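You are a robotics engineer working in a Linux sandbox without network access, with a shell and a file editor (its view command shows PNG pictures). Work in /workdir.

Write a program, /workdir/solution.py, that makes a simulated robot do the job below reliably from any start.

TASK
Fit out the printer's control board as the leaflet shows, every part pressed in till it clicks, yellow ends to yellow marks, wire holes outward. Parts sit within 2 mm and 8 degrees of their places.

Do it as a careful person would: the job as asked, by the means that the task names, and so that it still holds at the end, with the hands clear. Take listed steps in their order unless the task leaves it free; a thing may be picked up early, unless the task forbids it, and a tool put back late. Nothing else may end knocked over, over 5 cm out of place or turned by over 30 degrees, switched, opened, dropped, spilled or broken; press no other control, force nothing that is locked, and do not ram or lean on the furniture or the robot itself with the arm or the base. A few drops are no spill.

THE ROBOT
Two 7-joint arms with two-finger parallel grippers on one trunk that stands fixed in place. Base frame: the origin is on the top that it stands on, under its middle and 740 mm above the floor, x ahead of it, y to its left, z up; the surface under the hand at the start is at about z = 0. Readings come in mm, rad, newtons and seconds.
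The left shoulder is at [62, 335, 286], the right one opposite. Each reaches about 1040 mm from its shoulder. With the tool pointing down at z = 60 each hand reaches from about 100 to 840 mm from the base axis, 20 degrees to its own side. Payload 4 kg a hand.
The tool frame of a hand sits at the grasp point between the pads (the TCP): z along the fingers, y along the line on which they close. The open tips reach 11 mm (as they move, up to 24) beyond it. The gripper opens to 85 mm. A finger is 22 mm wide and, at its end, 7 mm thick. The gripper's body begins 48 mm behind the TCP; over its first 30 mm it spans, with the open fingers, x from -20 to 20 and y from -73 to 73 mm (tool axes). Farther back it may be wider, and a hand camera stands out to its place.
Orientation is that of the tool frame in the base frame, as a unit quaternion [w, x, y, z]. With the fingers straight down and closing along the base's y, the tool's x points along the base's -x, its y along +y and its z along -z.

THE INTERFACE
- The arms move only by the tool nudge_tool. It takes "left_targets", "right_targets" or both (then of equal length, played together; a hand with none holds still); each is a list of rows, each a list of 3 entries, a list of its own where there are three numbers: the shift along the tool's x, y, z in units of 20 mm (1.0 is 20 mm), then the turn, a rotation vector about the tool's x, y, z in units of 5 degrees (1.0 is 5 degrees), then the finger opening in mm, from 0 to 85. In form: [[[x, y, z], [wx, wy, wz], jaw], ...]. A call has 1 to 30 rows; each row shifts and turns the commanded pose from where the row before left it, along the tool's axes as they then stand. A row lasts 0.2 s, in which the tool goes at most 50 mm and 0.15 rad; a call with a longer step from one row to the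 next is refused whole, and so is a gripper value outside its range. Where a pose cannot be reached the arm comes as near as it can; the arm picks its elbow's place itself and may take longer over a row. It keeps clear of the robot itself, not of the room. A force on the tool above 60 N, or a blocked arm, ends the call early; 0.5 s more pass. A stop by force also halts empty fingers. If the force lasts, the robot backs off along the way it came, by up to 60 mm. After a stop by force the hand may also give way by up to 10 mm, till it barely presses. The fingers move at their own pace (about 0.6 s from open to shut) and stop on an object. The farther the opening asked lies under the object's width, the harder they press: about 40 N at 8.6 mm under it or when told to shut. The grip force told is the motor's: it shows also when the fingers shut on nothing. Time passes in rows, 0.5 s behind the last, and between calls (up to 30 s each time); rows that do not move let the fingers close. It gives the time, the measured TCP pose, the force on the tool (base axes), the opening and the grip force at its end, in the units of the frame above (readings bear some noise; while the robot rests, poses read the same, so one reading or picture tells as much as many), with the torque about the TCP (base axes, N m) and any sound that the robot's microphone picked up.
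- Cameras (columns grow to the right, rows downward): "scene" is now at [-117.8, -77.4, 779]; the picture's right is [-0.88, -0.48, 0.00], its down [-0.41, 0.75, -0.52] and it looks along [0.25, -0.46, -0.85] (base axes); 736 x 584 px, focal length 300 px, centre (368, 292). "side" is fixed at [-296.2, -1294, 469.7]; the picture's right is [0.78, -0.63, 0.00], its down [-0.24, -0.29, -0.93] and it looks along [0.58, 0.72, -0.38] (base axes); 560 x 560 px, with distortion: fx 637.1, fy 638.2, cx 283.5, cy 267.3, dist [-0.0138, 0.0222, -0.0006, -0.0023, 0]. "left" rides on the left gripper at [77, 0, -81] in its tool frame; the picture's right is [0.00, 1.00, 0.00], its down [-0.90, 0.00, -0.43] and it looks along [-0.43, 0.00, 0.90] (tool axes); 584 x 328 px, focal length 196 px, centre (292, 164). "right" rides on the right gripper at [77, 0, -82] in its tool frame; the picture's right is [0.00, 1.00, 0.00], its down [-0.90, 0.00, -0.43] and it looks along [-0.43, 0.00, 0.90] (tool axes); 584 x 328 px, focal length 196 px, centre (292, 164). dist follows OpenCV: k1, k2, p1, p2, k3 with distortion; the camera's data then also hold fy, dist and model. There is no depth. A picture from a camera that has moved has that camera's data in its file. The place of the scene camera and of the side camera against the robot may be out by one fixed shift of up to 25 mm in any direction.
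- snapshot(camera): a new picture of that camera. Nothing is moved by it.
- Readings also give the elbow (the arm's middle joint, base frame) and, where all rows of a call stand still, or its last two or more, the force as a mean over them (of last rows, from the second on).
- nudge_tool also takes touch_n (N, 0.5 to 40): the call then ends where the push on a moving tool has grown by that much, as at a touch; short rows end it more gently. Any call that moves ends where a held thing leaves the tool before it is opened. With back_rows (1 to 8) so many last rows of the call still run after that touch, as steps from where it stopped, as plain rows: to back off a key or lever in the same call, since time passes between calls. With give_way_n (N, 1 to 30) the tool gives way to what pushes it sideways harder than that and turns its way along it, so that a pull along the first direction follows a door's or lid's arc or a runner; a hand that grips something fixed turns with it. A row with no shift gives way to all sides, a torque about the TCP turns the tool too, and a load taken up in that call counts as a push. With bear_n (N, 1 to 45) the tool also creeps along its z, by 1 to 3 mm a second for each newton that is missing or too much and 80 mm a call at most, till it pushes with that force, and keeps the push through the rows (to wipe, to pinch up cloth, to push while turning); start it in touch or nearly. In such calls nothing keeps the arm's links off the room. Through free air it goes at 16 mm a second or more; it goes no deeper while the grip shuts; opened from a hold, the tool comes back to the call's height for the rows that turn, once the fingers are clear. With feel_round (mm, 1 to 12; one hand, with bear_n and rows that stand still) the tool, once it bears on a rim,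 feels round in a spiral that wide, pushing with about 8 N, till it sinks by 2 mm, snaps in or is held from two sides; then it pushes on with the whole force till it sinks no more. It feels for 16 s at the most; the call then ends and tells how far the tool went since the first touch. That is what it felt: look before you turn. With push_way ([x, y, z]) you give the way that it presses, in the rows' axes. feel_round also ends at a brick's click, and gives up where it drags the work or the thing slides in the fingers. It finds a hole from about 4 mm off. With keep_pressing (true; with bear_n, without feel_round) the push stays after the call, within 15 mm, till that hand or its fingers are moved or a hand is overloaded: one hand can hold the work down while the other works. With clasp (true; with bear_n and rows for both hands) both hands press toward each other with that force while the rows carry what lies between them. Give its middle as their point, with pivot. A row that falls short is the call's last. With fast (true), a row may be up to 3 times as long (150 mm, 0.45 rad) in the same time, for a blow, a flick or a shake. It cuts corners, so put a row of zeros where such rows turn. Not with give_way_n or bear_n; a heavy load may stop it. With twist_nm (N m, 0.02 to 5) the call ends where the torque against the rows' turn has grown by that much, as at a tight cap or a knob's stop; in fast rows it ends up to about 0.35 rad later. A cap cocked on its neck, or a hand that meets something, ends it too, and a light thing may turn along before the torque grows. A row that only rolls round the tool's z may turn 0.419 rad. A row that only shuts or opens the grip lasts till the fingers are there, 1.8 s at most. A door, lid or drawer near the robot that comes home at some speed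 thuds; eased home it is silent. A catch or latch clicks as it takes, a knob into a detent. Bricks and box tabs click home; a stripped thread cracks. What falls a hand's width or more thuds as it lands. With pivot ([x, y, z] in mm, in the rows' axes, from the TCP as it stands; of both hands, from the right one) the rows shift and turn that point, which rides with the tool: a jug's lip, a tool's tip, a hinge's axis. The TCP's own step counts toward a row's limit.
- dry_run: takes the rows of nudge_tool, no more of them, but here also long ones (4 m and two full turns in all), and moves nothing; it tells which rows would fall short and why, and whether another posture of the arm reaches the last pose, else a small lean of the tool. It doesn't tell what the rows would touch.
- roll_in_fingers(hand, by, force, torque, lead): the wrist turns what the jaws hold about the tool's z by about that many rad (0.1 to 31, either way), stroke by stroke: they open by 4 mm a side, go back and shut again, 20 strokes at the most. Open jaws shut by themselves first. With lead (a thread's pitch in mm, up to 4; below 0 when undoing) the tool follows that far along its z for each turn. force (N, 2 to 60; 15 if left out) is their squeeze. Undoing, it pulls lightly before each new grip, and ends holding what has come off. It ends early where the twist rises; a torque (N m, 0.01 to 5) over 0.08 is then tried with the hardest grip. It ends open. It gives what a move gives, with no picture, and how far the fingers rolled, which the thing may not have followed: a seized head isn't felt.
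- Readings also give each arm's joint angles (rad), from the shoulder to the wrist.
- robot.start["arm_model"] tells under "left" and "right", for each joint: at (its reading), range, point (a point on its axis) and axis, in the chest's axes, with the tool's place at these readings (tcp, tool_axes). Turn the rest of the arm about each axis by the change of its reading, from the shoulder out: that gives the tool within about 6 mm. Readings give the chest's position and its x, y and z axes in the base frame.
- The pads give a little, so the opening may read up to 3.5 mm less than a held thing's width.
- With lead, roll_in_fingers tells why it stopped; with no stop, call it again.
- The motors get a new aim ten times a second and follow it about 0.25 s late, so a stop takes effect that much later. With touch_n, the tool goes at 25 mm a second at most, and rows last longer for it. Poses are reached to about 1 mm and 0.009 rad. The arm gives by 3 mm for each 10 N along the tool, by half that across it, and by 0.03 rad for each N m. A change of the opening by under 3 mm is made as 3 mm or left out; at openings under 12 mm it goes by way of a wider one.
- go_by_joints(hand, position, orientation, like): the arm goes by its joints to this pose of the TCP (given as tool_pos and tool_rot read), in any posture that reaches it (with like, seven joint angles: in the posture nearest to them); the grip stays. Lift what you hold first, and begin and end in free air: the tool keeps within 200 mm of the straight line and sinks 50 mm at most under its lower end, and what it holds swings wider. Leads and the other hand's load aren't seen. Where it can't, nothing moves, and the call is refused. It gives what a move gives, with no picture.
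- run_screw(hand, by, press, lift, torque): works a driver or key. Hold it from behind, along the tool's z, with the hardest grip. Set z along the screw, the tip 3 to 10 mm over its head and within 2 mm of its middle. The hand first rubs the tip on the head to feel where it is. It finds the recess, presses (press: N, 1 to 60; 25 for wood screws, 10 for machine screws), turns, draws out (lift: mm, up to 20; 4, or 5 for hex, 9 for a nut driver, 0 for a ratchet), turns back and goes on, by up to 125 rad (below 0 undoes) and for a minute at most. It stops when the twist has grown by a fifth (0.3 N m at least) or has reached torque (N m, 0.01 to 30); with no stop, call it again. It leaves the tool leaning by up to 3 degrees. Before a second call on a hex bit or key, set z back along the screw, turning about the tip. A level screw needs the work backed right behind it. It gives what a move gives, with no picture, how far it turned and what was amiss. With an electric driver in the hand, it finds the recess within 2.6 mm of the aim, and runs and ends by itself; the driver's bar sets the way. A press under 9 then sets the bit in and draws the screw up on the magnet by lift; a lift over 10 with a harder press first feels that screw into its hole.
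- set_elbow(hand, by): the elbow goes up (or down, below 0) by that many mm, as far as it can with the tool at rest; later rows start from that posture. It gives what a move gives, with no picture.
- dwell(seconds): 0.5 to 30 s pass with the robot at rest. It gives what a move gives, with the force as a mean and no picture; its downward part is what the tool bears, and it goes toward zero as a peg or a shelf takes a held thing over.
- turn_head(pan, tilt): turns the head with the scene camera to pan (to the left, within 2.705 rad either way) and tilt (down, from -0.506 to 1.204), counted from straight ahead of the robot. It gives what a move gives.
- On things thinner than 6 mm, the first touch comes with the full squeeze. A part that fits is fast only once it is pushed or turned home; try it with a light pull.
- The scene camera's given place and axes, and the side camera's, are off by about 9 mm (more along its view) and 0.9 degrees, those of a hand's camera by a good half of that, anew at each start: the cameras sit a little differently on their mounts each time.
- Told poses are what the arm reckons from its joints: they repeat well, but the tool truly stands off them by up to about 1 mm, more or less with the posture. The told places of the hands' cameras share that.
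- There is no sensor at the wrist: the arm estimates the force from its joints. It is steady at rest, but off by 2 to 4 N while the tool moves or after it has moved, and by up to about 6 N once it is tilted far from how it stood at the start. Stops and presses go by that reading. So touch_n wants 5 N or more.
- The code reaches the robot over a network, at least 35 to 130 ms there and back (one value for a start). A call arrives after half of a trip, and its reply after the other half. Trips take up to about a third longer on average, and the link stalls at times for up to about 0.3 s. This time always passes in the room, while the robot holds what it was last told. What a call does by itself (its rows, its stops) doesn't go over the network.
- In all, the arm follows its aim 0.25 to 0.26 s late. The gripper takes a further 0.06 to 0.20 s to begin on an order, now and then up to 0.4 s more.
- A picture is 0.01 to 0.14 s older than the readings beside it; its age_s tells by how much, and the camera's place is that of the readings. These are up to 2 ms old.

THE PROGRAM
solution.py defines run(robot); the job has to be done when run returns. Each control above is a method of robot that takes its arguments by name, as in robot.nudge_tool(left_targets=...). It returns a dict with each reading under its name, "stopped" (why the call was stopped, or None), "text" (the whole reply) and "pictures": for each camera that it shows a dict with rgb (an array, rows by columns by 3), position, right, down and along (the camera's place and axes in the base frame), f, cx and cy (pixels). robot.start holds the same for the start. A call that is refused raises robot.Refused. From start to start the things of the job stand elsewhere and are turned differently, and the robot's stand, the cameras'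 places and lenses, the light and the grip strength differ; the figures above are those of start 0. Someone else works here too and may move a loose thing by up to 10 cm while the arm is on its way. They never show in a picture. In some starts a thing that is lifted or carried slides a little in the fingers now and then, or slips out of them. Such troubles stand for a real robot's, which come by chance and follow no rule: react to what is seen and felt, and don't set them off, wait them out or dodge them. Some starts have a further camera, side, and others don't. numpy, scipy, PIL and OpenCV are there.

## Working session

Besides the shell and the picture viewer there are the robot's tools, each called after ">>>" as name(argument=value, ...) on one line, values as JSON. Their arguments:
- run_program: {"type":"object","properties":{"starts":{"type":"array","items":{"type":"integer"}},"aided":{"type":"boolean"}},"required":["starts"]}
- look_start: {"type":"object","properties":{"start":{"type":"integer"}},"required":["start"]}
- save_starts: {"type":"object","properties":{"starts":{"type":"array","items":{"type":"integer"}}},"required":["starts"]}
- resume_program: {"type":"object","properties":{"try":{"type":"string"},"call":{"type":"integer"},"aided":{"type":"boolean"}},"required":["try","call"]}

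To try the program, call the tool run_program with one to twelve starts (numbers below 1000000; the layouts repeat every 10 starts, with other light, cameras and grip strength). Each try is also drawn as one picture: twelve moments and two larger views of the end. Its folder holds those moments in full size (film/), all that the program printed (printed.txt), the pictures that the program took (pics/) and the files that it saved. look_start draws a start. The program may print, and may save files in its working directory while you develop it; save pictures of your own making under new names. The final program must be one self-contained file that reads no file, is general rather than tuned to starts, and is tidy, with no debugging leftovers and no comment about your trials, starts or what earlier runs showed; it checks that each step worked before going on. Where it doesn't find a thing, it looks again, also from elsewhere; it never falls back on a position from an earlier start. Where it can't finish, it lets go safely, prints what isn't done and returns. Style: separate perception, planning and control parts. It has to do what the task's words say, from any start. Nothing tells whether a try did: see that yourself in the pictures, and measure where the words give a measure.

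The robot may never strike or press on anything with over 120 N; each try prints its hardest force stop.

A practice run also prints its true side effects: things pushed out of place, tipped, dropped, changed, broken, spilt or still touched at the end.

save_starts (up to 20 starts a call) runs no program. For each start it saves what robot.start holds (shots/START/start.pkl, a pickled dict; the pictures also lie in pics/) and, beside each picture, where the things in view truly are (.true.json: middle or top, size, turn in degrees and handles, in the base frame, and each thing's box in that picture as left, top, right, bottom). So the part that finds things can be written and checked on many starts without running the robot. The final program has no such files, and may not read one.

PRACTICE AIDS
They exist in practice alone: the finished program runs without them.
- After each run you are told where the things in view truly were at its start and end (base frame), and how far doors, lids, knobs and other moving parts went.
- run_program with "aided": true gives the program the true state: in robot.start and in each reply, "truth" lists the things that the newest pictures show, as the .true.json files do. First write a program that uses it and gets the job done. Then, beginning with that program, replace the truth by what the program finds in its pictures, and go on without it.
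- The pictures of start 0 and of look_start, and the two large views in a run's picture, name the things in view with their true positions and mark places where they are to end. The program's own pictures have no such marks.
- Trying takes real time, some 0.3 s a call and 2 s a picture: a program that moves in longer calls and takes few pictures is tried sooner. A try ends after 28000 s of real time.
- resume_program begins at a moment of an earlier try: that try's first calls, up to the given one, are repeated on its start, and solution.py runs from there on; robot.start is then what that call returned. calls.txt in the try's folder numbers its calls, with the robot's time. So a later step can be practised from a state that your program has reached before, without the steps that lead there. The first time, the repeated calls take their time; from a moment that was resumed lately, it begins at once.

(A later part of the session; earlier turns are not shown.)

```bash
cd /workdir && cat src/a_base.py src/b_shapes.py src/b_things.py
```

```text
"""Fits out the printer's control board: drivers, fuses, relay, radio, terminal blocks, fan bridge.

Parts of the program, in order: geometry, shapes of the things, perception, planning, control.
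Lengths are in mm. A pose is a 4x4 matrix; a part's own z points up when it sits on the board.
"""
import contextlib
import functools
import itertools
from dataclasses import dataclass, field, replace

import cv2
import numpy as np
from scipy import ndimage
from scipy.linalg import block_diag
from scipy.optimize import least_squares
from scipy.spatial import ConvexHull
from scipy.spatial.transform import Rotation

# ======================================================================================
# Geometry
# ======================================================================================

EX, EY, EZ = np.eye(3)


def pose(rot=None, pos=(0, 0, 0)):
    out = np.eye(4)
    if rot is not None:
        out[:3, :3] = rot
    out[:3, 3] = pos
    return out


def shift(x, y=None, z=None):
    return pose(pos=x if y is None else (x, y, z))


def turn(axis, degrees):
    return pose(Rotation.from_rotvec(np.asarray(axis, float) * np.radians(degrees)).as_matrix())


def inverse(t):
    return pose(t[:3, :3].T, -t[:3, :3].T @ t[:3, 3])


def apply(t, points):
    return np.asarray(points) @ t[:3, :3].T + t[:3, 3]


def twist(v):
    """The pose of a small motion: a shift, then a rotation vector."""
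    return pose(Rotation.from_rotvec(v[3:]).as_matrix(), v[:3])


def untwist(t):
    return np.r_[t[:3, 3], Rotation.from_matrix(t[:3, :3]).as_rotvec()]


def apart(a, b):
    """Distance in mm and angle in degrees between two poses."""
    v = untwist(inverse(a) @ b)
    return np.linalg.norm(v[:3]), np.degrees(np.linalg.norm(v[3:]))


def blend(a, b, share):
    rot = Rotation.from_matrix(a[:3, :3].T @ b[:3, :3]).as_rotvec()
    return pose(a[:3, :3] @ Rotation.from_rotvec(rot * share).as_matrix(),
                a[:3, 3] + share * (b[:3, 3] - a[:3, 3]))


def straight(a, b, step=45.0):
    """Poses along the straight way from a to b, `step` mm or its like in turn apart."""
    mm, degrees = apart(a, b)
    count = int(max(mm, degrees * 5.6) / step) + 1
    return [blend(a, b, (i + 1) / count) for i in range(count)]


def through(poses, step=45.0):
    """The same along the straight ways from each pose to the next."""
    return [at for a, b in zip(poses, poses[1:]) for at in straight(a, b, step)]


def way_along(points):
    """How far each point lies from the first, along the line through them."""
    return np.r_[0, np.linalg.norm(np.diff(points, axis=0), axis=1).cumsum()]


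def unit(v):
    return v / np.linalg.norm(v)


def tool_pointing(azimuth, lean):
    """Tool with its camera on the side `azimuth`; lean > 0 tips the wrist toward the camera."""
    return turn(EZ, azimuth) @ turn(EY, lean) @ turn(EX, 180)


# ======================================================================================
# Shapes of the things
# ======================================================================================

# Colour against the bench top's grey, least and most brightness, most white sheen.
PALETTE = {
    'any': ((1.0, 1.0, 1.0), 0.0, 3.0, 0.0),
    'pcb': ((0.42, 0.85, 0.55), 0.4, 1.4, 0.4),
    'black': ((0.5, 0.5, 0.5), 0.1, 1.5, 0.0),
    'hole': ((0.2, 0.2, 0.2), 0.1, 2.5, 0.0),
    'metal': ((1.4, 1.4, 1.4), 0.22, 2.0, 0.0),
    'white': ((1.8, 1.75, 1.65), 0.3, 1.8, 0.0),
    'print': ((1.2, 1.17, 1.1), 0.3, 2.2, 0.0),
    'yellow': ((1.8, 1.5, 0.3), 0.5, 1.3, 0.5),
    'gold': ((1.5, 1.1, 0.3), 0.3, 1.8, 0.4),
    'red': ((1.6, 0.3, 0.25), 0.5, 1.4, 0.6),
    'blue': ((0.35, 0.65, 1.5), 0.5, 1.4, 0.6),
    'navy': ((0.25, 0.5, 1.0), 0.25, 2.8, 0.3),
    'purple': ((0.65, 0.35, 0.95), 0.35, 1.4, 0.3),
    'orange': ((1.9, 1.0, 0.45), 0.4, 1.3, 0.4),
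    'green': ((0.8, 1.55, 0.8), 0.35, 1.3, 0.4),
    'pink': ((1.6, 1.0, 1.15), 0.35, 1.3, 0.2),
    'pins': ((1.1, 0.9, 0.55), 0.25, 2.4, 0.4),
}
MATERIAL = {name: i for i, name in enumerate(PALETTE)}
COLOURS = np.array([v[0] for v in PALETTE.values()], np.float32)
SHADES = np.array([v[1:] for v in PALETTE.values()], np.float32)
CORNER_BITS = np.array(list(itertools.product((0, 1), repeat=3)))
FACE_CORNERS = np.array([[0, 1, 3, 2], [4, 5, 7, 6], [0, 1, 5, 4], [2, 3, 7, 6], [0, 2, 6, 4], [1, 3, 7, 5]])


def nearest_shade(colours, materials, dim):
    """The nearest look that a material can take, lit or shaded and with some sheen; `dim` deepens the shade."""
    base, (least, most, sheen) = COLOURS[materials], np.moveaxis(SHADES[materials] * (dim, 1, 1), -1, 0)
    tint = base - base.mean(-1, keepdims=True)
    scale = np.clip((colours * tint).sum(-1) / ((tint ** 2).sum(-1) + 1e-6), least, most)
    white = np.clip(colours.mean(-1) - scale * base.mean(-1), 0, sheen)[..., None]
    scale = np.clip(((colours - white) * base).sum(-1) / (base ** 2).sum(-1), least, most)
    return scale[..., None] * base + white


@dataclass
class Box:
    """Middle in x and y, size in x and y, bottom and top. A box with a `face` is a print on it."""
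    material: str
    x: float
    y: float
    dx: float
    dy: float
    z0: float
    z1: float
    bevel: float = 0.0
    taper: tuple = (0.0, 0.0, 0.0)
    face: int = None
    group: str = ''

    def hull(self, low, high):
        """Corner points of the box with its bevels and its pointed lower end."""
        if not self.bevel and not any(self.taper):
            return None
        points = []
        for bits in CORNER_BITS:
            corner, inward = np.where(bits, high, low), 1 - 2 * bits
            cuts = (1 - np.eye(3)) * self.bevel
            if any(self.taper) and not bits[2]:
                cuts = np.array([[*self.taper[:2], 0], [self.bevel, 0, self.taper[2]], [0, self.bevel, self.taper[2]]])
            points.extend(corner + inward * cuts)
        return np.array(points)


def mark(material, x, y, dx, dy, z, group=''):
    return Box(material, x, y, dx, dy, z, z + 0.01, face=5, group=group)


class Shape:
    """A rigid thing made of boxes that can be painted back to front."""

    def __init__(self, boxes):
        self.boxes = boxes
        self.low = np.array([(b.x - b.dx / 2, b.y - b.dy / 2, b.z0) for b in boxes])
        self.high = np.array([(b.x + b.dx / 2, b.y + b.dy / 2, b.z1) for b in boxes])
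        self.corners = np.where(CORNER_BITS, self.high[:, None], self.low[:, None])
        self.outline = np.where(CORNER_BITS, self.high.max(0), self.low.min(0))
        self.radius = np.linalg.norm(self.outline[-1] - self.outline[0]) / 2
        self.hulls = [b.hull(low, high) for b, low, high in zip(boxes, self.low, self.high)]
        self.has_face = np.array([[b.face in (None, face) for face in range(6)] for b in boxes])
        self.material = [MATERIAL[b.material] for b in boxes]
        names = [b.material + b.group for b in boxes]
        self.group = [names.index(name) for name in names]
        self.tree = self._split(np.arange(len(boxes)))

    def _split(self, members):
        if len(members) == 1:
            return int(members[0])
        best = None
        for axis in range(3):
            order = members[np.argsort(self.low[members, axis] + self.high[members, axis])]
            below = np.maximum.accumulate(self.high[order, axis])[:-1]
            above = np.minimum.accumulate(self.low[order, axis][::-1])[::-1][1:]
            score = np.minimum(above - below + 1e-6, 0) - 1e-9 * np.abs(np.arange(len(below)) - len(below) / 2)
            i = int(score.argmax())
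            if best is None or score[i] > best[0]:
                best = (score[i], axis, (above[i] + below[i]) / 2, order[:i + 1], order[i + 1:])
        return best[1], best[2], self._split(best[3]), self._split(best[4])

    def back_to_front(self, eye):
        stack = [self.tree]
        while stack:
            node = stack.pop()
            if isinstance(node, int):
                yield node
            else:
                stack.extend(node[2:] if eye[node[0]] < node[1] else node[:1:-1])


def pin_rows(y, length=6.0):
    boxes = []
    for side in (-y, y):
        boxes += [Box('black', 0, side, 20.2, 2.4, 0, 2.5)]
        boxes += [Box('pins', (i - 3.5) * 2.54, side, 0.64, 0.64, -length, 0) for i in range(8)]
    return boxes


def driver_shape(colour):
    return Shape([Box('purple', 0, 0, 20.2, 15.2, 2.5, 4.1), Box(colour, 2, 0, 12.9, 11, 4.1, 16),
                  Box('yellow', -7.7, 0, 4.2, 10, 4.1, 6.3)] + pin_rows(6.35))


def radio_shape():
    return Shape([Box('navy', 0, 0, 25.7, 24.2, 2.5, 4.2), Box('metal', 2.3, 0, 17, 16, 4.2, 10.2, bevel=0.4),
                  Box('yellow', -10.6, 0, 4.4, 11.8, 4.2, 6.3)] + pin_rows(11))


def fuse_shape(colour):
    boxes = [Box(colour, 0, 0, 18.5, 4.3, 0, 11, bevel=0.3), Box(colour, 0, 0, 19, 5.6, 11, 13, bevel=0.3, group='cap')]
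    for side in (-1, 1):
        boxes += [Box('metal', side * 4.6, 0, 5.2, 0.7, -6.5, 0, taper=(1, 0, 1)),
                  Box('any', 0, side * 2.155, 8, 0.01, 3, 8.5, face=2 + (side > 0))]
    return Shape(boxes)


def relay_shape():
    boxes = [Box('white', 0, 0, 19, 15.6, 0, 16, bevel=0.8)]
    for side in (-1, 1):
        boxes += [Box('metal', side * 6, 0, 0.8, 6, -6, 0, taper=(0, 1, 1)),
                  Box('print', 0, side * 7.805, 12.2, 0.01, 7.9, 10.1, face=2 + (side > 0))]
    return Shape(boxes)


def terminal_shape(colour, poles):
    width = 5.08 * poles
    boxes = [Box(colour, 0, 0, 13.6, width + 2.1, 0, 14, bevel=0.7),
             Box(colour, 0, 0, 6.7, width - 2, -8, 0, taper=(0.9, 0.9, 1.5), group='tongue')]
    for y in (np.arange(poles) - (poles - 1) / 2) * 5.08:
        boxes += [mark('any', 0, y, 3.6, 3.6, 14), Box('hole', -6.805, y, 0.01, 3.2, 2.9, 7.7, face=0)]
    return Shape(boxes)


def bridge_shape():
    boxes = [Box('orange', 0, 0, 32, 176.4, 28.2, 31.1, bevel=0.4)]
    for side in (-1, 1):
        boxes += [Box('orange', 0, side * 82.2, 32, 12, 0, 28.2, group=f'leg{side}'),
                  Box('black', 0, side * 40, 30, 30, 31.1, 39, group=f'fan{side}'), mark('any', 0, side * 40, 26, 26, 39)]
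    return Shape(boxes)


def board_shape():
    boxes = [Box('pcb', 0.2, 0, 123.5, 191.4, -1.6, 0), Box('any', -6.4, 0, 19, 19, 0, 1), mark('any', 8, 0, 6, 32, 0)]
    for y in (-60, -30, 0, 30, 60):
        boxes += [Box('black', 35.6, y, 23.2, 17.9, 0, 8.5, group=f'driver{y}'), mark('yellow', 21.5, y, 4.3, 16.1, 0, str(y)),
                  mark('any', 16.5, y, 3.6, 18, 0), mark('any', 52, y, 7, 10, 0), Box('any', 55, y - 15, 7, 7, 0, 7)]
        boxes += [mark('hole', 35.9, y + side, 18.5, 0.95, 8.5) for side in (-6.35, 6.35)]
    boxes += [Box('black', -4.1, -70, 23.8, 26.9, 0, 8.5, group='radio'), mark('yellow', -18.5, -70, 4.3, 16, 0)]
    boxes += [mark('hole', -4.1, -70 + side, 18.6, 0.95, 8.5) for side in (-11, 11)]
    boxes += [Box('black', -6, -30, 21.9, 17.9, 0, 8, group='relay'), mark('any', -20.5, -30, 5, 18, 0)]
    boxes += [mark('hole', -6 + side, -30, 0.95, 6.2, 8) for side in (-6, 6)]
    for y, colour in ((30, 'yellow'), (54, 'blue'), (78, 'red')):
        boxes += [Box('black', -4.1, y, 21.6, 9, 0, 8.9, group=colour), mark(colour, -20.2, y, 6.5, 15.1, 0, 'label'),
                  mark('any', -20.2, y, 3, 10, 0.01)]
        boxes += [mark('hole', -4.1 + side, y, 5.3, 0.9, 8.9) for side in (-4.6, 4.6)]
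    for y, colour, width in ((-62, 'green', 13.3), (-22, 'green', 13.3), (22, 'orange', 23.4), (66, 'orange', 23.4)):
        boxes += [Box(colour, -48, y, 12, width, 0, 10, group=str(y)), mark('hole', -48, y, 7.05, width - 5.1, 10, str(y)),
                  mark('any', -58, y, 4, 22, 0)]
    for side in (-1, 1):
        boxes += [Box('black', 35.9, side * 84.1, 11.6, 6.5, 0, 9, group=f'post{side}')]
        boxes += [Box('any', x, side * 91, 6, 6, 0, 2) for x in (-58, 58)]
    return Shape(boxes)


BOARD = board_shape()
PLATE = Shape([Box('black', 0, 0, 150, 220, -25.6, -17.6)]
              + [Box('gold', x, y, 7, 7, -17.6, -1.6) for x in (-58, 58) for y in (-91, 91)])
HOLDER = Shape([Box('pink', 0, 0, 96, 180, 0, 13), mark('any', 0, 0, 80, 166, 13)])


@dataclass(eq=False)
class Handle:
    """A block of a part that the fingers can close on, along one of the part's axes."""
    axis: int
    low: tuple
    high: tuple

    def __post_init__(self):
        self.middle = (np.array(self.low) + self.high) / 2
        self.width = self.high[self.axis] - self.low[self.axis]


def handles(axes, half_x, half_y, z0, z1, x=0.0, y=0.0):
    return [Handle('xyz'.index(a), (x - half_x, y - half_y, z0), (x + half_x, y + half_y, z1)) for a in axes]


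@dataclass(eq=False)
class Kind:
    """A sort of part. Its frame is that of its seat on the board; `travel` is how far it goes into it."""
    name: str
    shape: Shape
    colour: str
    handles: list
    travel: float
    reversible: bool = False

    def __post_init__(self):
        shape = self.shape
        self.body = Shape([box for box in shape.boxes if box.z1 > 0])
        self.middle, self.pale = shape.outline.mean(0), self.colour == 'white'
        volumes = np.prod(shape.high - shape.low, axis=1)
        self.weight_at = volumes @ (shape.low + shape.high) / 2 / volumes.sum()
        points = np.vstack([corners if hull is None else hull for corners, hull, volume
                            in zip(shape.corners, shape.hulls, volumes) if volume > 1.5])
        self.hull = points[ConvexHull(points).vertices]
        self.rests, self.steady_rests = [], []
        for down in np.unique(ConvexHull(self.hull).equations[:, :3].round(3), axis=0):
            rest = self.set_down(pose(Rotation.align_vectors([-EZ], [down])[0].as_matrix()))
            steadiness = self._tipping_angle(rest)
            if steadiness > 6 and all(rest[2, :3] @ other[2, :3] < 0.996 for other in self.rests):
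                self.rests.append(rest)
                self.steady_rests += [rest] * (steadiness > 20)
        if len(self.steady_rests) < 3:
            self.steady_rests = self.rests

    def _tipping_angle(self, rest):
        points, weight = apply(rest, self.hull), apply(rest, self.weight_at)
        foot = cv2.convexHull(points[points[:, 2] < 0.1, :2].astype(np.float32))
        return float(np.degrees(np.arctan2(cv2.pointPolygonTest(foot, weight[:2].tolist(), True), weight[2])))

    def set_down(self, at):
        """The pose moved so that the part's middle is over the origin and it touches z = 0."""
        at = pose(at[:3, :3])
        x, y, _ = apply(at, self.middle)
        return shift(-x, -y, -apply(at, self.hull)[:, 2].min()) @ at

    def balls(self):
        """The part as a few balls, in its own frame."""
        half = self.shape.outline[-1] - self.middle
        count = int(np.ceil(half[1] / 16))
        ys = (2 * np.arange(count) + 1 - count) * half[1] / count
        return np.array([(*(self.middle + y * EY), np.linalg.norm(half / (1, count, 1))) for y in ys])


def driver_kind(name, colour):
    return Kind(name, driver_shape(colour), colour, handles('xy', 6.45, 5.5, 4.1, 16, x=2) + handles('xy', 10.1, 7.6, 0, 4.1), 6)


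def fuse_kind(name, colour):
    return Kind(name, fuse_shape(colour), colour, handles('x', 9.4, 2.15, 0, 13) + handles('y', 9.25, 2.5, 0, 13), 6.5, True)


def terminal_kind(name, colour, poles):
    return Kind(name, terminal_shape(colour, poles), colour, handles('xy', 6.8, 2.54 * poles + 1.05, 0, 14), 8)


STEPPER = driver_kind('stepper driver', 'navy')
EXTRUDER = driver_kind('extruder driver', 'gold')
FUSE_20, FUSE_15, FUSE_10 = fuse_kind('20 A fuse', 'yellow'), fuse_kind('15 A fuse', 'blue'), fuse_kind('10 A fuse', 'red')
RELAY = Kind('relay', relay_shape(), 'white', handles('xy', 9.5, 7.8, 0, 16), 6, True)
RADIO = Kind('radio module', radio_shape(), 'navy', handles('xy', 8.5, 8, 4.2, 10.2, x=2.3) + handles('xy', 12.85, 12.2, 0, 4.2), 6)
NARROW = terminal_kind('narrow terminal block', 'green', 2)
WIDE = terminal_kind('wide terminal block', 'orange', 4)
BRIDGE = Kind('fan bridge', bridge_shape(), 'orange',
              handles('x', 16, 14, 28.2, 31.1) + handles('y', 16, 6, 0, 28, y=82.2) + handles('y', 16, 6, 0, 28, y=-82.2), 9, True)
TERMINALS = (NARROW, WIDE)
KINDS = (STEPPER, EXTRUDER, FUSE_20, FUSE_15, FUSE_10, RELAY, RADIO, NARROW, WIDE, BRIDGE)


@dataclass(eq=False)
class Seat:
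    """A place on the board, and the step of the leaflet that fills it."""
    step: int
    label: str
    kind: Kind
    place: tuple

    @property
    def pose(self):
        return shift(self.place)


@functools.lru_cache(maxsize=8)
def board_with(seats):
    """The board's shape with the parts of these seats in them."""
    return Shape(BOARD.boxes + [replace(box, x=box.x + x, y=box.y + y, z0=box.z0 + z, z1=box.z1 + z, group=box.group + seat.label)
                                for seat in seats for x, y, z in [seat.place] for box in seat.kind.body.boxes])


def leaflet_seats():
    seats = [Seat(2, label, STEPPER, (35.9, y, 8.5)) for label, y in (('X', 60), ('Y', 30), ('Z1', 0), ('Z2', -30))]
    seats += [Seat(2, 'E', EXTRUDER, (35.9, -60, 8.5))]
    seats += [Seat(3, label, kind, (-4.1, y, 8.9))
              for label, kind, y in (('20A', FUSE_20, 30), ('15A', FUSE_15, 54), ('10A', FUSE_10, 78))]
    seats += [Seat(4, 'RELAY', RELAY, (-6, -30, 8)), Seat(5, 'RADIO', RADIO, (-4.1, -70, 8.5))]
    seats += [Seat(6, label, kind, (-48, y, 10))
              for label, kind, y in (('FAN', NARROW, -62), ('HOT END', NARROW, -22), ('BED', WIDE, 22), ('POWER', WIDE, 66))]
    return seats + [Seat(7, 'FANS', BRIDGE, (35.9, 0, 0))]
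```

```bash
cd /workdir && cat src/c_fit.py src/d_camera.py
```

```text
# ======================================================================================
# Perception: drawing shapes and fitting them to pictures
# ======================================================================================

@dataclass
class View:
    """A picture, its camera's pose and what the hand was doing."""
    rgb: np.ndarray
    camera: np.ndarray
    f: float
    centre: np.ndarray
    blur: float = 0.7
    tool: np.ndarray = None
    gap: float = 85.0
    hand: str = ''
    free: np.ndarray = None
    ground: np.ndarray = None
    dim: float = 1.0

    def project(self, points):
        p = apply(inverse(self.camera), points)
        return self.centre + self.f * p[..., :2] / np.maximum(p[..., 2:], 1.0)

    def shows(self, points):
        """Which of the points fall on free pixels of the picture."""
        u, v = np.rint(self.project(points)).astype(int).T
        h, w = self.free.shape
        inside = (u >= 0) & (u < w) & (v >= 0) & (v < h) & (apply(inverse(self.camera), points)[:, 2] > 20)
        return inside & (self.free[v.clip(0, h - 1), u.clip(0, w - 1)] > 0)

    def rays(self, pixels):
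        p = (np.asarray(pixels, float) - self.centre) / self.f
        return np.concatenate([p, np.ones_like(p[..., :1])], -1) @ self.camera[:3, :3].T

    def on_plane(self, pixels, z):
        r = self.rays(pixels)
        return self.camera[:3, 3] + r * ((z - self.camera[2, 3]) / np.minimum(r[..., 2:], -1e-3))

    def window(self, points, margin):
        """The pixel box (left, top, right, bottom) around these points."""
        uv = self.project(points)
        size = self.rgb.shape[1::-1]
        low = np.clip(np.floor(uv.min(0)) - margin, 0, size)
        high = np.clip(np.ceil(uv.max(0)) + margin, 0, size)
        return np.r_[low, high].astype(int)


def crop(image, window):
    return image[window[1]:window[3], window[0]:window[2]]


def smooth(image, sigma):
    return cv2.GaussianBlur(image, (0, 0), sigma, borderType=cv2.BORDER_REPLICATE).reshape(image.shape)


def is_board_green(rgb):
    return (rgb[..., 1] > 1.3 * rgb[..., 0]) & (rgb[..., 1] > 1.1 * rgb[..., 2])


def fill_in(image, weight, sigma):
    """Smooth estimate of the image from the pixels that carry weight."""
    stack = np.dstack([image * weight[..., None], weight]).astype(np.float32)
    small = cv2.resize(stack, None, fx=.25, fy=.25, interpolation=cv2.INTER_AREA)
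    wide = cv2.resize(smooth(small, sigma), stack.shape[1::-1])
    stack = smooth(stack, sigma) + 0.01 * wide + 1e-6 * stack.mean((0, 1))
    return stack[..., :3] / np.maximum(stack[..., 3:], 1e-12)


def draw(view, window, bodies, fine=1):
    """Paints (shape, pose) bodies in order; gives face numbers per pixel and a table of the faces.

    A table row holds the body, the face's shade group, its material and its plane of inverse depth.
    """
    ids = np.zeros(((window[3] - window[1]) * fine, (window[2] - window[0]) * fine), np.uint16)
    table = [(-1, 0, -1, 0, 0, 0)]
    origin = (view.centre - window[:2] + 0.5) * fine - 0.5
    for body, (shape, at) in enumerate(bodies):
        seen = inverse(view.camera) @ at
        eye = inverse(seen)[:3, 3]
        corners = apply(seen, shape.corners)
        uv = origin + view.f * fine * corners[..., :2] / np.maximum(corners[..., 2:], 1.0)
        shown = (corners[..., 2].min(1) > 5) & (uv.max(1) > 0).all(1) & (uv.min(1) < ids.shape[::-1]).all(1)
        uv = (uv * 16).astype(np.float32)
        height = np.stack([eye - shape.low, eye - shape.high], -1).reshape(-1, 6)
        facing = (height * (-1, 1, -1, 1, -1, 1) > 0.01) & shape.has_face
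        for box in shape.back_to_front(eye):
            if not shown[box]:
                continue
            hull = None
            if shape.hulls[box] is not None:
                p = apply(seen, shape.hulls[box])
                hull = cv2.convexHull(((origin + view.f * fine * p[:, :2] / p[:, 2:]) * 16).astype(np.float32))
            for face in np.flatnonzero(facing[box]):
                polygon = uv[box, FACE_CORNERS[face]]
                if hull is not None:
                    polygon = cv2.intersectConvexConvex(polygon, hull)[1]
                    if polygon is None or not np.isfinite(polygon).all():
                        continue
                cv2.fillConvexPoly(ids, np.rint(polygon).astype(np.int32), len(table), cv2.LINE_8, 4)
                table.append((body, 1 + 1000 * body + 6 * shape.group[box] + face, shape.material[box],
                              *(-seen[:3, face // 2] / height[box, face])))
    return ids, np.array(table)


class Comparison:
    """A drawing of bodies, coloured to match a window of a picture, and what is left over."""

    def __init__(self, view, window, bodies, soften=0.0, fine=3, true_colours=False):
        self.view, self.window, self.bodies = view, window, bodies
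        self.sigma = float(np.hypot(view.blur, soften))
        image = np.ascontiguousarray(crop(view.rgb, window))
        self.image = smooth(image, soften) if soften else image
        ids, self.table = draw(view, window, bodies, fine)
        self.ids = ids[fine // 2::fine, fine // 2::fine]
        _, first, label = np.unique(self.table[:, 1], return_index=True, return_inverse=True)
        self.materials = self.table[first, 2].astype(int)
        h, w, k = *image.shape[:2], len(first)
        cell = (np.arange(h * fine)[:, None] // fine * w + np.arange(w * fine) // fine) * k
        cover = np.bincount((cell + label[ids]).ravel(), minlength=h * w * k).astype(np.float32)
        self.cover = smooth(cover.reshape(h, w, k), self.sigma) / fine ** 2
        self.trust = np.clip(1 - 4 * self.cover[..., self.materials == MATERIAL['any']].sum(-1), 0, 1)
        if view.free is not None:
            self.trust = self.trust * crop(view.free, window)
        self._colour(true_colours)

    def _colour(self, true_colours):
        """Flat colours for the faces; smooth ones for the background and the circuit board."""
        self.drawn = np.zeros_like(self.image)
        flat = (self.materials >= 0) & (self.materials != MATERIAL['pcb'])
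        for ground in (self.materials < 0, self.materials == MATERIAL['pcb']):
            if ground.any():
                share = self.cover[..., ground].sum(-1)
                pure = np.clip(share * 25 - 24, 0, 1) * self.trust
                if self.view.ground is not None:
                    pure = pure * (crop(self.view.ground, self.window) if ground[0] else is_board_green(self.image))
                self.drawn += share[..., None] * fill_in(self.image, pure + 1e-9, 2 + self.sigma)
        a = self.cover.reshape(-1, len(flat))[:, flat]
        rows = np.flatnonzero(a.sum(1) > 0.02)
        rest = (self.image - self.drawn).reshape(-1, 3)[rows]
        usual = COLOURS[self.materials[flat]] * 0.8
        weight = self.trust.ravel()[rows]
        colours = usual
        for _ in range(2):
            aw = a[rows].T * weight
            colours = np.linalg.solve(aw @ a[rows] + 0.3 * np.eye(len(usual)), aw @ rest + 0.3 * usual)
            weight = self.trust.ravel()[rows] / (1 + ((rest - a[rows] @ colours) ** 2).sum(1) / 0.5 ** 2)
        if true_colours:
            colours = nearest_shade(colours, self.materials[flat], self.view.dim)
        self.colours = dict(zip(np.flatnonzero(flat), colours))
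        self.drawn += (a @ colours.astype(np.float32)).reshape(self.image.shape)
        self.left = self.image - self.drawn
        self.error = (self.left ** 2).sum(-1)

    def cost(self, scale=0.3):
        return float((np.log1p(self.error / scale ** 2) * self.trust).sum())

    def mean_cost(self):
        return self.cost() / (self.trust.sum() + 1e-3)

    def rays(self):
        h, w = self.ids.shape
        return np.meshgrid((np.arange(w) + self.window[0] - self.view.centre[0]) / self.view.f,
                           (np.arange(h) + self.window[1] - self.view.centre[1]) / self.view.f)

    def nearness(self, body):
        """The inverse depth of one body's pixels; zero elsewhere."""
        u, v = self.rays()
        plane = (self.table[:, 3:] * (self.table[:, :1] == body))[self.ids]
        return (plane[..., 0] * u + plane[..., 1] * v + plane[..., 2]).astype(np.float32)

    def normal_equations(self, body, scale=0.25):
        """For a small motion of one body, in its own frame."""
        (u, v), near = self.rays(), self.nearness(body)
        near = cv2.dilate(near, np.ones((2 * int(1.5 * self.sigma + 1) + 1,) * 2, np.uint8))
        du, dv = (cv2.Sobel(self.drawn, cv2.CV_32F, i, 1 - i, ksize=1) / 2 for i in (1, 0))
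        use = (near > 0) & ((du ** 2 + dv ** 2).sum(-1) > (0.03 / self.sigma) ** 2) & (self.trust > 0)
        u, v, near, du, dv = u[use], v[use], near[use], du[use], dv[use]
        to_body = inverse(self.bodies[body][1]) @ self.view.camera
        points = apply(to_body, np.c_[u, v, np.ones_like(u)] / near[:, None])
        slope = np.stack([du, dv, -du * u[:, None] - dv * v[:, None]], -1)
        slope = -(self.view.f * near)[:, None, None] * slope @ to_body[:3, :3].T
        jacobian = np.concatenate([slope, np.cross(points[:, None], slope)], -1).reshape(-1, 6)
        weight = np.repeat(self.trust[use] / (scale ** 2 + self.error[use]), 3) / max(1.0, self.sigma ** 2)
        weighted = jacobian.T * weight
        return weighted @ jacobian, weighted @ self.left[use].ravel()


def about_point(point):
    """Takes a small motion of a pose to the shift of one of its points and the turn."""
    carry = np.eye(6)
    carry[:3, 3:] = np.cross(point, np.eye(3))
    return carry


def least_doubt(shape, at, view):
    """The covariance that one view leaves of a pose however sharp it is: widest along the line of sight."""
    middle = shape.outline.mean(0)
    sight = apply(inverse(at), view.camera[:3, 3]) - middle
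    doubt = np.diag([0.002 * np.linalg.norm(sight)] * 3 + [0.35 / shape.radius] * 3) ** 2
    doubt[:3, :3] += np.outer(sight, sight) * (0.25 / shape.radius) ** 2
    back = about_point(-middle)
    return back @ doubt @ back.T


def fit_pose(shape, start, views, softens, prior, scenery=(), windows=None, **options):
    """Refines a shape's pose in the views. prior(pose) gives an offset and its stiffness.

    Returns the pose, its information matrix (in the shape's frame) and the last comparisons.
    """
    at = start
    for soften in softens:
        for _ in range(4):
            info, pull, seen = np.zeros((6, 6)), np.zeros(6), []
            for i, view in enumerate(views):
                window = windows[i] if windows else view.window(apply(at, shape.outline), int(7 + 3 * soften))
                if min(window[2:] - window[:2]) < 8:
                    continue
                bodies = [*scenery, (shape, at)]
                seen.append(Comparison(view, window, bodies, soften, 2 if soften > 1 else 3, **options))
                h, g = seen[-1].normal_equations(len(bodies) - 1)
                damping = np.linalg.inv(np.eye(6) + h @ least_doubt(shape, at, view))
                info, pull = info + damping @ h, pull + damping @ g
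            offset, held = prior(at)
            step = np.linalg.solve(info + held + np.diag([1e-2] * 3 + [1.0] * 3), pull - held @ offset)
            size = np.linalg.norm(step[:3]) + shape.radius * np.linalg.norm(step[3:])
            at = at @ twist(step * min(1, (3 + 3 * soften) / (size + 1e-9)))
            if size < 0.06 + 0.3 * soften:
                break
    return at, info, seen


def held_near(anchor, mm, degrees, about=(0, 0, 0), axes=np.eye(3)):
    """A prior that holds the point `about` of a pose near `anchor`, by so much along and about the axes."""
    spread = np.r_[np.broadcast_to(mm, 3), np.radians(np.broadcast_to(degrees, 3))]
    carry = about_point(about)

    def prior(at):
        to_axes = np.kron(np.eye(2), axes.T @ at[:3, :3]) @ carry
        offset = -untwist(inverse(at @ shift(about)) @ anchor @ shift(about))
        return np.linalg.solve(carry, offset), to_axes.T @ np.diag(spread ** -2.0) @ to_axes
    return prior


CAMERA_MOUNT = shift(77, 0, -81.5) @ turn(EY, -25.5) @ turn(EZ, 90)
OPEN_ZONE = (-40, 330)


def tip_reach(gap):
    """How far the finger tips stand beyond the TCP; they swing on links of 57.5 mm."""
    return np.sqrt(57.5 ** 2 - (gap / 2 - 5.7) ** 2) - 33.0


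def gripper_blocks(gap):
    """Convex blocks, in the tool frame, that cover the gripper as its camera sees it. The pads come first."""
    y, z = gap / 2, tip_reach(gap)

    def prism(x, *outline):
        return np.array([(side * x, *corner) for side in (-1, 1) for corner in outline])
    finger = [prism(11, (y, z), (y + 7, z), (y + 7, z - 38), (y, z - 38)),
              prism(7.5, (y + 6, z - 3), (y + 10, z - 4), (y + 14, z - 25), (y + 19, z - 42), (y + 6, z - 52)),
              prism(13.5, (y + 2, z - 41), (y + 8, z - 34), (y + 28, z - 44), (y + 33, z - 50), (y + 4, z - 57)),
              prism(19.5, (y + 1, z - 44), (y + 8, z - 38), (y + 15, z - 45), (20, -84), (6, -80)),
              prism(8, (y + 21, z - 47), (y + 33, z - 45), (74 + y / 20, -72), (58, -95), (20, -80))]
    return [block * (1, side, 1) for block in finger for side in (1, -1)] + [prism(30, (-38, -62), (38, -62), (38, -90), (-38, -90))]


def clear_of_gripper(view, margin):
    """Mask of the pixels that the gripper leaves free."""
    hidden = np.zeros(view.rgb.shape[:2], np.uint8)
    for block in gripper_blocks(view.gap):
        cv2.fillConvexPoly(hidden, cv2.convexHull(np.rint(view.project(apply(view.tool, block))).astype(np.int32)), 1)
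    return 1 - cv2.dilate(hidden, np.ones((2 * margin + 1,) * 2, np.uint8)).astype(np.float32)


def all_pixels(view):
    return np.dstack(np.meshgrid(*map(np.arange, view.rgb.shape[1::-1])))


def in_open_zone(view):
    """Mask of the pixels that look at the strip before the robot where no furniture stands."""
    x = view.on_plane(all_pixels(view), 0)[..., 0]
    return (x > OPEN_ZONE[0]) & (x < OPEN_ZONE[1])


def hide_balls(view, balls):
    """Takes what the balls cover out of the view's free pixels."""
    rays = view.rays(all_pixels(view))
    rays /= np.linalg.norm(rays, axis=-1, keepdims=True)
    for *centre, radius in balls - np.r_[view.camera[:3, 3], 0]:
        view.free[rays @ centre > np.sqrt(max(np.dot(centre, centre) - radius ** 2, 900))] = 0


class HandCamera:
    """What has been found out about a hand's camera."""

    def __init__(self, hand):
        self.hand, self.mount, self.blur, self.calibrated = hand, CAMERA_MOUNT.copy(), 0.7, False
        self.grey, self.greys, self.shifts = np.full(3, 95.0), [], []

    def _tool_pose(self, picture, reading):
        """The camera's told pose is finer than the hand's, but off by a fixed shift in the hand and one in the base."""
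        left, _, right = np.linalg.svd(np.c_[picture['right'], picture['down'], picture['along']])
        tool = pose(left @ right, picture['position']) @ inverse(CAMERA_MOUNT)
        self.shifts.append(np.c_[1.5 * tool[:3, :3], np.eye(3), (reading - tool)[:3, 3]])
        rows = np.vstack(self.shifts)
        both = least_squares(lambda x: np.r_[(rows[:, :6] @ x - rows[:, 6]) / 0.3, x], np.zeros(6), loss='soft_l1').x
        return shift(self.shifts[-1][:, :6] @ both) @ tool

    def _find_grey(self, view):
        """The bench top's colour in a picture; exposure and light keep it near what it was in the others."""
        top = view.rgb[(view.free > 0) & in_open_zone(view) & (np.ptp(view.rgb, axis=-1) < 0.2 * view.rgb.max(-1))]
        settled = len(self.greys) > 2
        usual = np.median(self.greys, axis=0) if settled else self.grey
        top = top[top.mean(-1) > 0.62 * usual.mean() * settled]
        if len(top) < 8000:
            return usual
        self.greys.append(np.median(top, axis=0))
        return usual * np.clip(self.greys[-1].mean() / usual.mean(), 0.75, 1.35) if settled else self.greys[-1]

    def view(self, picture, tool_reading, gap, robot_balls):
        """The picture with its colours taken against the bench top's grey."""
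        tool = self._tool_pose(picture, tool_reading)
        view = View(np.float32(picture['rgb']), tool @ self.mount, picture['f'],
                    np.array([picture['cx'], picture['cy']]) - 0.5, self.blur, tool, gap, self.hand)
        view.free = clear_of_gripper(view, 3)
        hide_balls(view, robot_balls)
        self.grey = self._find_grey(view)
        view.rgb /= np.float32(self.grey)
        return view

    def revised(self, view):
        """An earlier view with the camera as it is known now."""
        view = replace(view, camera=view.tool @ self.mount, blur=self.blur)
        return replace(view, free=view.free * clear_of_gripper(view, 3))
```

```bash
cd /workdir && cat src/h_control.py
```

```text
# ======================================================================================
# Control: moving an arm
# ======================================================================================

class Trouble(Exception):
    """A step did not go as planned."""


class NoWay(Trouble):
    """An arm did not get to a pose."""


class NotFound(Trouble):
    """A part was looked for in vain."""


class Slipped(Trouble):
    """A held part left the fingers, or toppled between them."""


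MISHAPS = (Trouble, ValueError, cv2.error)
STEADYING_FORCE = 45.0


class Arm:
    """One arm: its readings, its camera and its plain moves.

    Rows count from the commanded pose, round which the measured one scatters; `aim` is the estimate of it.
    """

    def __init__(self, robot, readings, sounds, hand):
        self.robot, self.readings, self.sounds, self.hand = robot, readings, sounds, hand
        self.chain = Chain(robot.start['arm_model'][hand], np.array(readings['chest position']))
        self.aim, self.jaw = self.tool, min(85.0, self.gap)
        self.load = self.held_gap = None
        self.camera = HandCamera(hand)

    def _reading(self, name):
        return np.array(self.readings[f'{self.hand}_{name}'], float)

    @property
    def tool(self):
        w, x, y, z = self._reading('tool_rot')
        return pose(Rotation.from_quat([x, y, z, w]).as_matrix(), self._reading('tool_pos'))

    @property
    def joints(self):
        return self._reading('joint angles')

    @property
    def gap(self):
        return float(self._reading('finger_gap'))

    @property
    def force(self):
        return self._reading('wrist_force')

    def balls(self):
        """The whole arm as balls."""
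        hand = hand_balls(self.gap)
        links = self.chain.link_balls(self.chain.forward(self.joints)[0])[0]
        return np.vstack([self.chain.column, links, placed(hand[hand[:, 3] > 7], self.tool)])

    def _call(self, control, **arguments):
        try:
            reply = getattr(self.robot, control)(**arguments)
        except self.robot.Refused as refusal:
            raise NoWay(f'{control} was refused: {refusal}') from None
        self.readings.update(reply)
        self.aim = self.tool
        self.sounds.append(str(reply.get('heard') or ''))
        if self.load is not None and self.gap < min(self.held_gap - 1.8, self.jaw + 2.5):
            load, self.load = self.load, None
            self.grip(0)
            self.load = load if self.gap > 3 else None
            raise Slipped(f'the {self.hand} hand lost ' + ('its part' if self.load is None else 'its hold'))
        return reply

    def _targets(self, steps):
        """Steps are poses, each relative to the one before."""
        return {f'{self.hand}_targets': [[(v[:3] / 20).tolist(), (np.degrees(v[3:]) / 5).tolist(), float(self.jaw)]
                                         for v in map(untwist, steps)]}

    def can_follow(self, tools):
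        try:
            return 'short' not in self.robot.dry_run(**self._targets([inverse(a) @ b for a, b in zip([self.aim, *tools], tools)]))['text']
        except self.robot.Refused:
            return False

    def run_rows(self, steps, **options):
        aim = functools.reduce(np.matmul, steps, self.aim)
        reply = self._call('nudge_tool', **self._targets(steps), **options)
        if not reply['stopped'] and 'bear_n' not in options and max(apart(aim, self.tool)) < 1.6:
            self.aim = blend(aim, self.tool, 0.4)
        return reply

    def follow(self, tools, **options):
        """Goes through the poses, one row each."""
        for i in range(0, len(tools), 30):
            part = [self.aim, *tools[i:i + 30]]
            reply = self.run_rows([inverse(a) @ b for a, b in zip(part, part[1:])], **options)
            if reply['stopped']:
                break
        return reply

    def line(self, goal, step=45.0, **options):
        return self.follow(straight(self.tool, goal, step), **options)

    def feel_along(self, tools, force):
        """Goes through the poses up to a touch, which counts once it is felt twice. Gives the way that is left."""
        stopped = self.follow(tools, touch_n=force)['stopped']
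        if stopped and apart(self.tool, tools[-1])[0] > 1.5:
            nearest = np.argmin([apart(self.tool, tool)[0] for tool in tools])
            self.line(blend(self.tool, tools[0], min(1, 2 / (apart(self.tool, tools[0])[0] + 0.1))))
            self.follow(tools[nearest:], touch_n=force)
        return apart(self.tool, tools[-1])[0]

    def swing(self, postures):
        """Goes through the postures by the joints, in steps short enough to be taken straight."""
        for goal in postures:
            for q in self.chain.split(self.joints, goal):
                reply = self._go_by_joints(q)
                if reply['stopped'] or np.abs(self.joints - q).max() > 0.45 or apart(self.tool, self.chain.forward(q)[2][0])[0] > 25:
                    raise Trouble(f'the {self.hand} arm did not get to its posture: {reply["stopped"]}')

    def _go_by_joints(self, q):
        """Where the robot refuses this, the tool is led along the same way row by row."""
        tools = self.chain.forward(np.linspace(self.joints, q, 9)[1:])[2]
        x, y, z, w = Rotation.from_matrix(tools[-1, :3, :3]).as_quat().tolist()
        try:
            return self._call('go_by_joints', hand=self.hand, position=tools[-1, :3, 3].tolist(),
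                              orientation=[w, x, y, z], like=q.tolist())
        except NoWay:
            return self.follow(through([self.tool, *tools]))

    def hold_elbow_up(self, height):
        """In rows the arm picks its elbow's place itself; this lifts the elbow where it has sunk far under a height."""
        sunk = height - self.chain.forward(self.joints)[0][0, 3, 2]
        if sunk > 45:
            self._call('set_elbow', hand=self.hand, by=float(sunk))

    def open_to(self, gap):
        self.jaw, self.load = float(np.clip(gap, 0, 85)), None
        for _ in range(2):
            if abs(self.gap - self.jaw) > 1.5:
                self.run_rows([np.eye(4)] * 2)

    def grip(self, width):
        self.jaw = max(0.0, width - 10.0)
        self.run_rows([np.eye(4)] * 3)
        self.held_gap = self.gap

    def press(self, force, travel, **options):
        """Pushes down over about so many mm; the push is slanted against the way that the arm gives."""
        way = -unit(travel * EZ + self.chain.give(self.joints) @ EZ * max(force - self.force[2], 0))
        return self.run_rows([np.eye(4)] * 4, bear_n=force, push_way=(way @ self.tool[:3, :3]).tolist(), **options)

    def ease(self, free):
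        """Takes back the push that a press has left. `free` is the force that is read in free air."""
        for _ in range(3):
            if np.linalg.norm(self.force - free) > 6:
                self.line(shift(0.85 * self.chain.give(self.joints) @ (self.force - free)) @ self.tool, 10)

    def work_loose(self, way):
        """Slides what the fingers hold along a level way under a light pull, then pulls harder. Tells whether it came up."""
        start, asked = self.tool[:3, 3], np.zeros(3)
        for _ in range(18):
            moved, pull = self.tool[:3, 3] - start, -self.force
            if self.gap < self.held_gap - 3:
                return False
            if moved[2] > 9 and pull[2] < 7:
                return True
            if max(pull @ way, pull[2]) > 30:
                break
            sliding = moved @ way < 13
            step = 4.5 * way * sliding + 3 * EZ * (pull[2] < 9 or not sliding)
            asked += step
            self.run_rows([shift(step @ self.tool[:3, :3]), np.eye(4), np.eye(4)])
        self.line(shift(moved * (1, 1, 0) - asked) @ self.tool, 8)
        return False

    def draw_back(self, goal):
        """Goes slowly to a pose out of touch, also where the commanded pose lay off the measured one."""
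        for _ in range(3):
            if apart(self.tool, goal)[0] > 3:
                self.line(goal, 8)

    def let_go(self):
        """Lowers what the hand holds till it touches down, and leaves it there."""
        self.line(shift(0, 0, 12 - self.tool[2, 3]) @ self.tool, 6, touch_n=9)
        self.open_to(self.gap + 2 * PICK_OPENING)
        self.draw_back(hover_over(self.tool))

    def look(self, robot_balls):
        picture = self.robot.snapshot(camera=self.hand)['pictures'][self.hand]
        return self.camera.view(picture, self.tool, self.gap, robot_balls)


def other_hand(hand):
    return HANDS[hand == HANDS[0]]


class Crew:
    """Both arms. One works while the other waits out on its own side."""

    def __init__(self, robot, bench):
        readings = dict(robot.start)
        self.bench, self.sounds = bench, []
        self.arms = {hand: Arm(robot, readings, self.sounds, hand) for hand in HANDS}
        self.parked = set()

    def motion(self, hand, foreseen=False):
        """The planner for one arm; if `foreseen`, with the other arm taken to be out of the way."""
        arm, other = self.arms[hand], self.arms[other_hand(hand)]
        balls = other.chain.column if foreseen and other.hand not in self.parked else other.balls()
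        return Motion(arm.chain, self.bench.furniture, self.bench.clutter(), np.vstack([balls, HEAD_POST]), arm.gap, arm.load)

    def look(self, hand):
        return self.arms[hand].look(np.vstack([self.arms[hand].chain.column, self.arms[other_hand(hand)].balls(), HEAD_POST]))

    def go(self, hand, goal):
        self.park(other_hand(hand))
        self.parked.discard(hand)
        self._travel(hand, goal)

    def park(self, hand):
        if hand in self.parked:
            return
        arm = self.arms[hand]
        side = np.sign(arm.chain.shoulder[1])
        poses = [shift(170, side * 740, 380) @ tool_pointing(azimuth, 0) for azimuth in range(0, 360, 90)]
        motion = self.motion(hand)
        for goal in sorted(poses, key=lambda at: apart(at, arm.tool)[1] / 90 + motion.awkwardness(at))[:3]:
            with contextlib.suppress(NoWay):
                self._travel(hand, goal)
                break
        self.parked.add(hand)

    @contextlib.contextmanager
    def holding_down(self, hand, holder, point):
        """While this lasts, one hand presses a holder on the bench. The other one stays where it is."""
        arm = self.arms[hand]
        arm.open_to(0)
        self.parked.discard(hand)
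        try:
            for tool in steadying_poses(self.motion(hand), holder, point)[:20:4]:
                with contextlib.suppress(NoWay):
                    self._travel(hand, shift(0, 0, 25) @ tool)
                    break
            else:
                raise NoWay(f'the {hand} hand could not be brought over the holder')
            arm.line(shift(0, 0, 1) @ tool, 4, touch_n=10)
            arm.press(STEADYING_FORCE, 4, keep_pressing=True)
            try:
                yield
            finally:
                arm.draw_back(shift(0, 0, 25) @ tool)
        finally:
            self.park(hand)

    def _carry(self, hand, goal):
        """Takes a held part to the goal by a low way, if there is one from whose end the arm can go on down."""
        arm = self.arms[hand]
        for route in Carriage(self.motion(hand), self.bench.board).ways(arm.tool, arm.joints, goal):
            points, _, tools = arm.chain.forward(route[1:])
            tools[-1] = goal
            if arm.can_follow([*tools, shift(0, 0, -30) @ goal]):
                for stage in np.array_split(np.arange(len(tools)), len(tools) // 7 + 1):
                    if arm.follow(through([arm.tool, *tools[stage]]))['stopped']:
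                        return False
                    arm.hold_elbow_up(points[stage[-1], 3, 2])
                return max(apart(arm.tool, goal)) < 3
        return False

    def _travel(self, hand, goal):
        arm, trouble = self.arms[hand], None
        for _ in range(3):
            if arm.load is not None and self._carry(hand, goal):
                return
            motion = self.motion(hand)
            legs = motion.plan(arm.tool, arm.joints, goal)
            if legs is None:
                if motion.way_out(arm.tool, arm.joints) or arm.tool[2, 3] > 300:
                    break
                arm.line(shift(0, 0, 40) @ arm.tool, 8, touch_n=10)
                continue
            try:
                for how, way in legs:
                    if how == 'swing':
                        arm.swing(way)
                    elif max(apart(arm.tool, way)) > 0.5 and arm.line(way)['stopped']:
                        raise Trouble(f'the {hand} arm was stopped: {arm.readings["stopped"]}')
            except Slipped:
                raise
            except Trouble as stop:
                trouble = stop
            if max(apart(arm.tool, goal)) < 3:
                return
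        raise NoWay(f'the {hand} hand found no way to {goal[:3, 3].round()}' + (f' ({trouble})' if trouble else ''))
```

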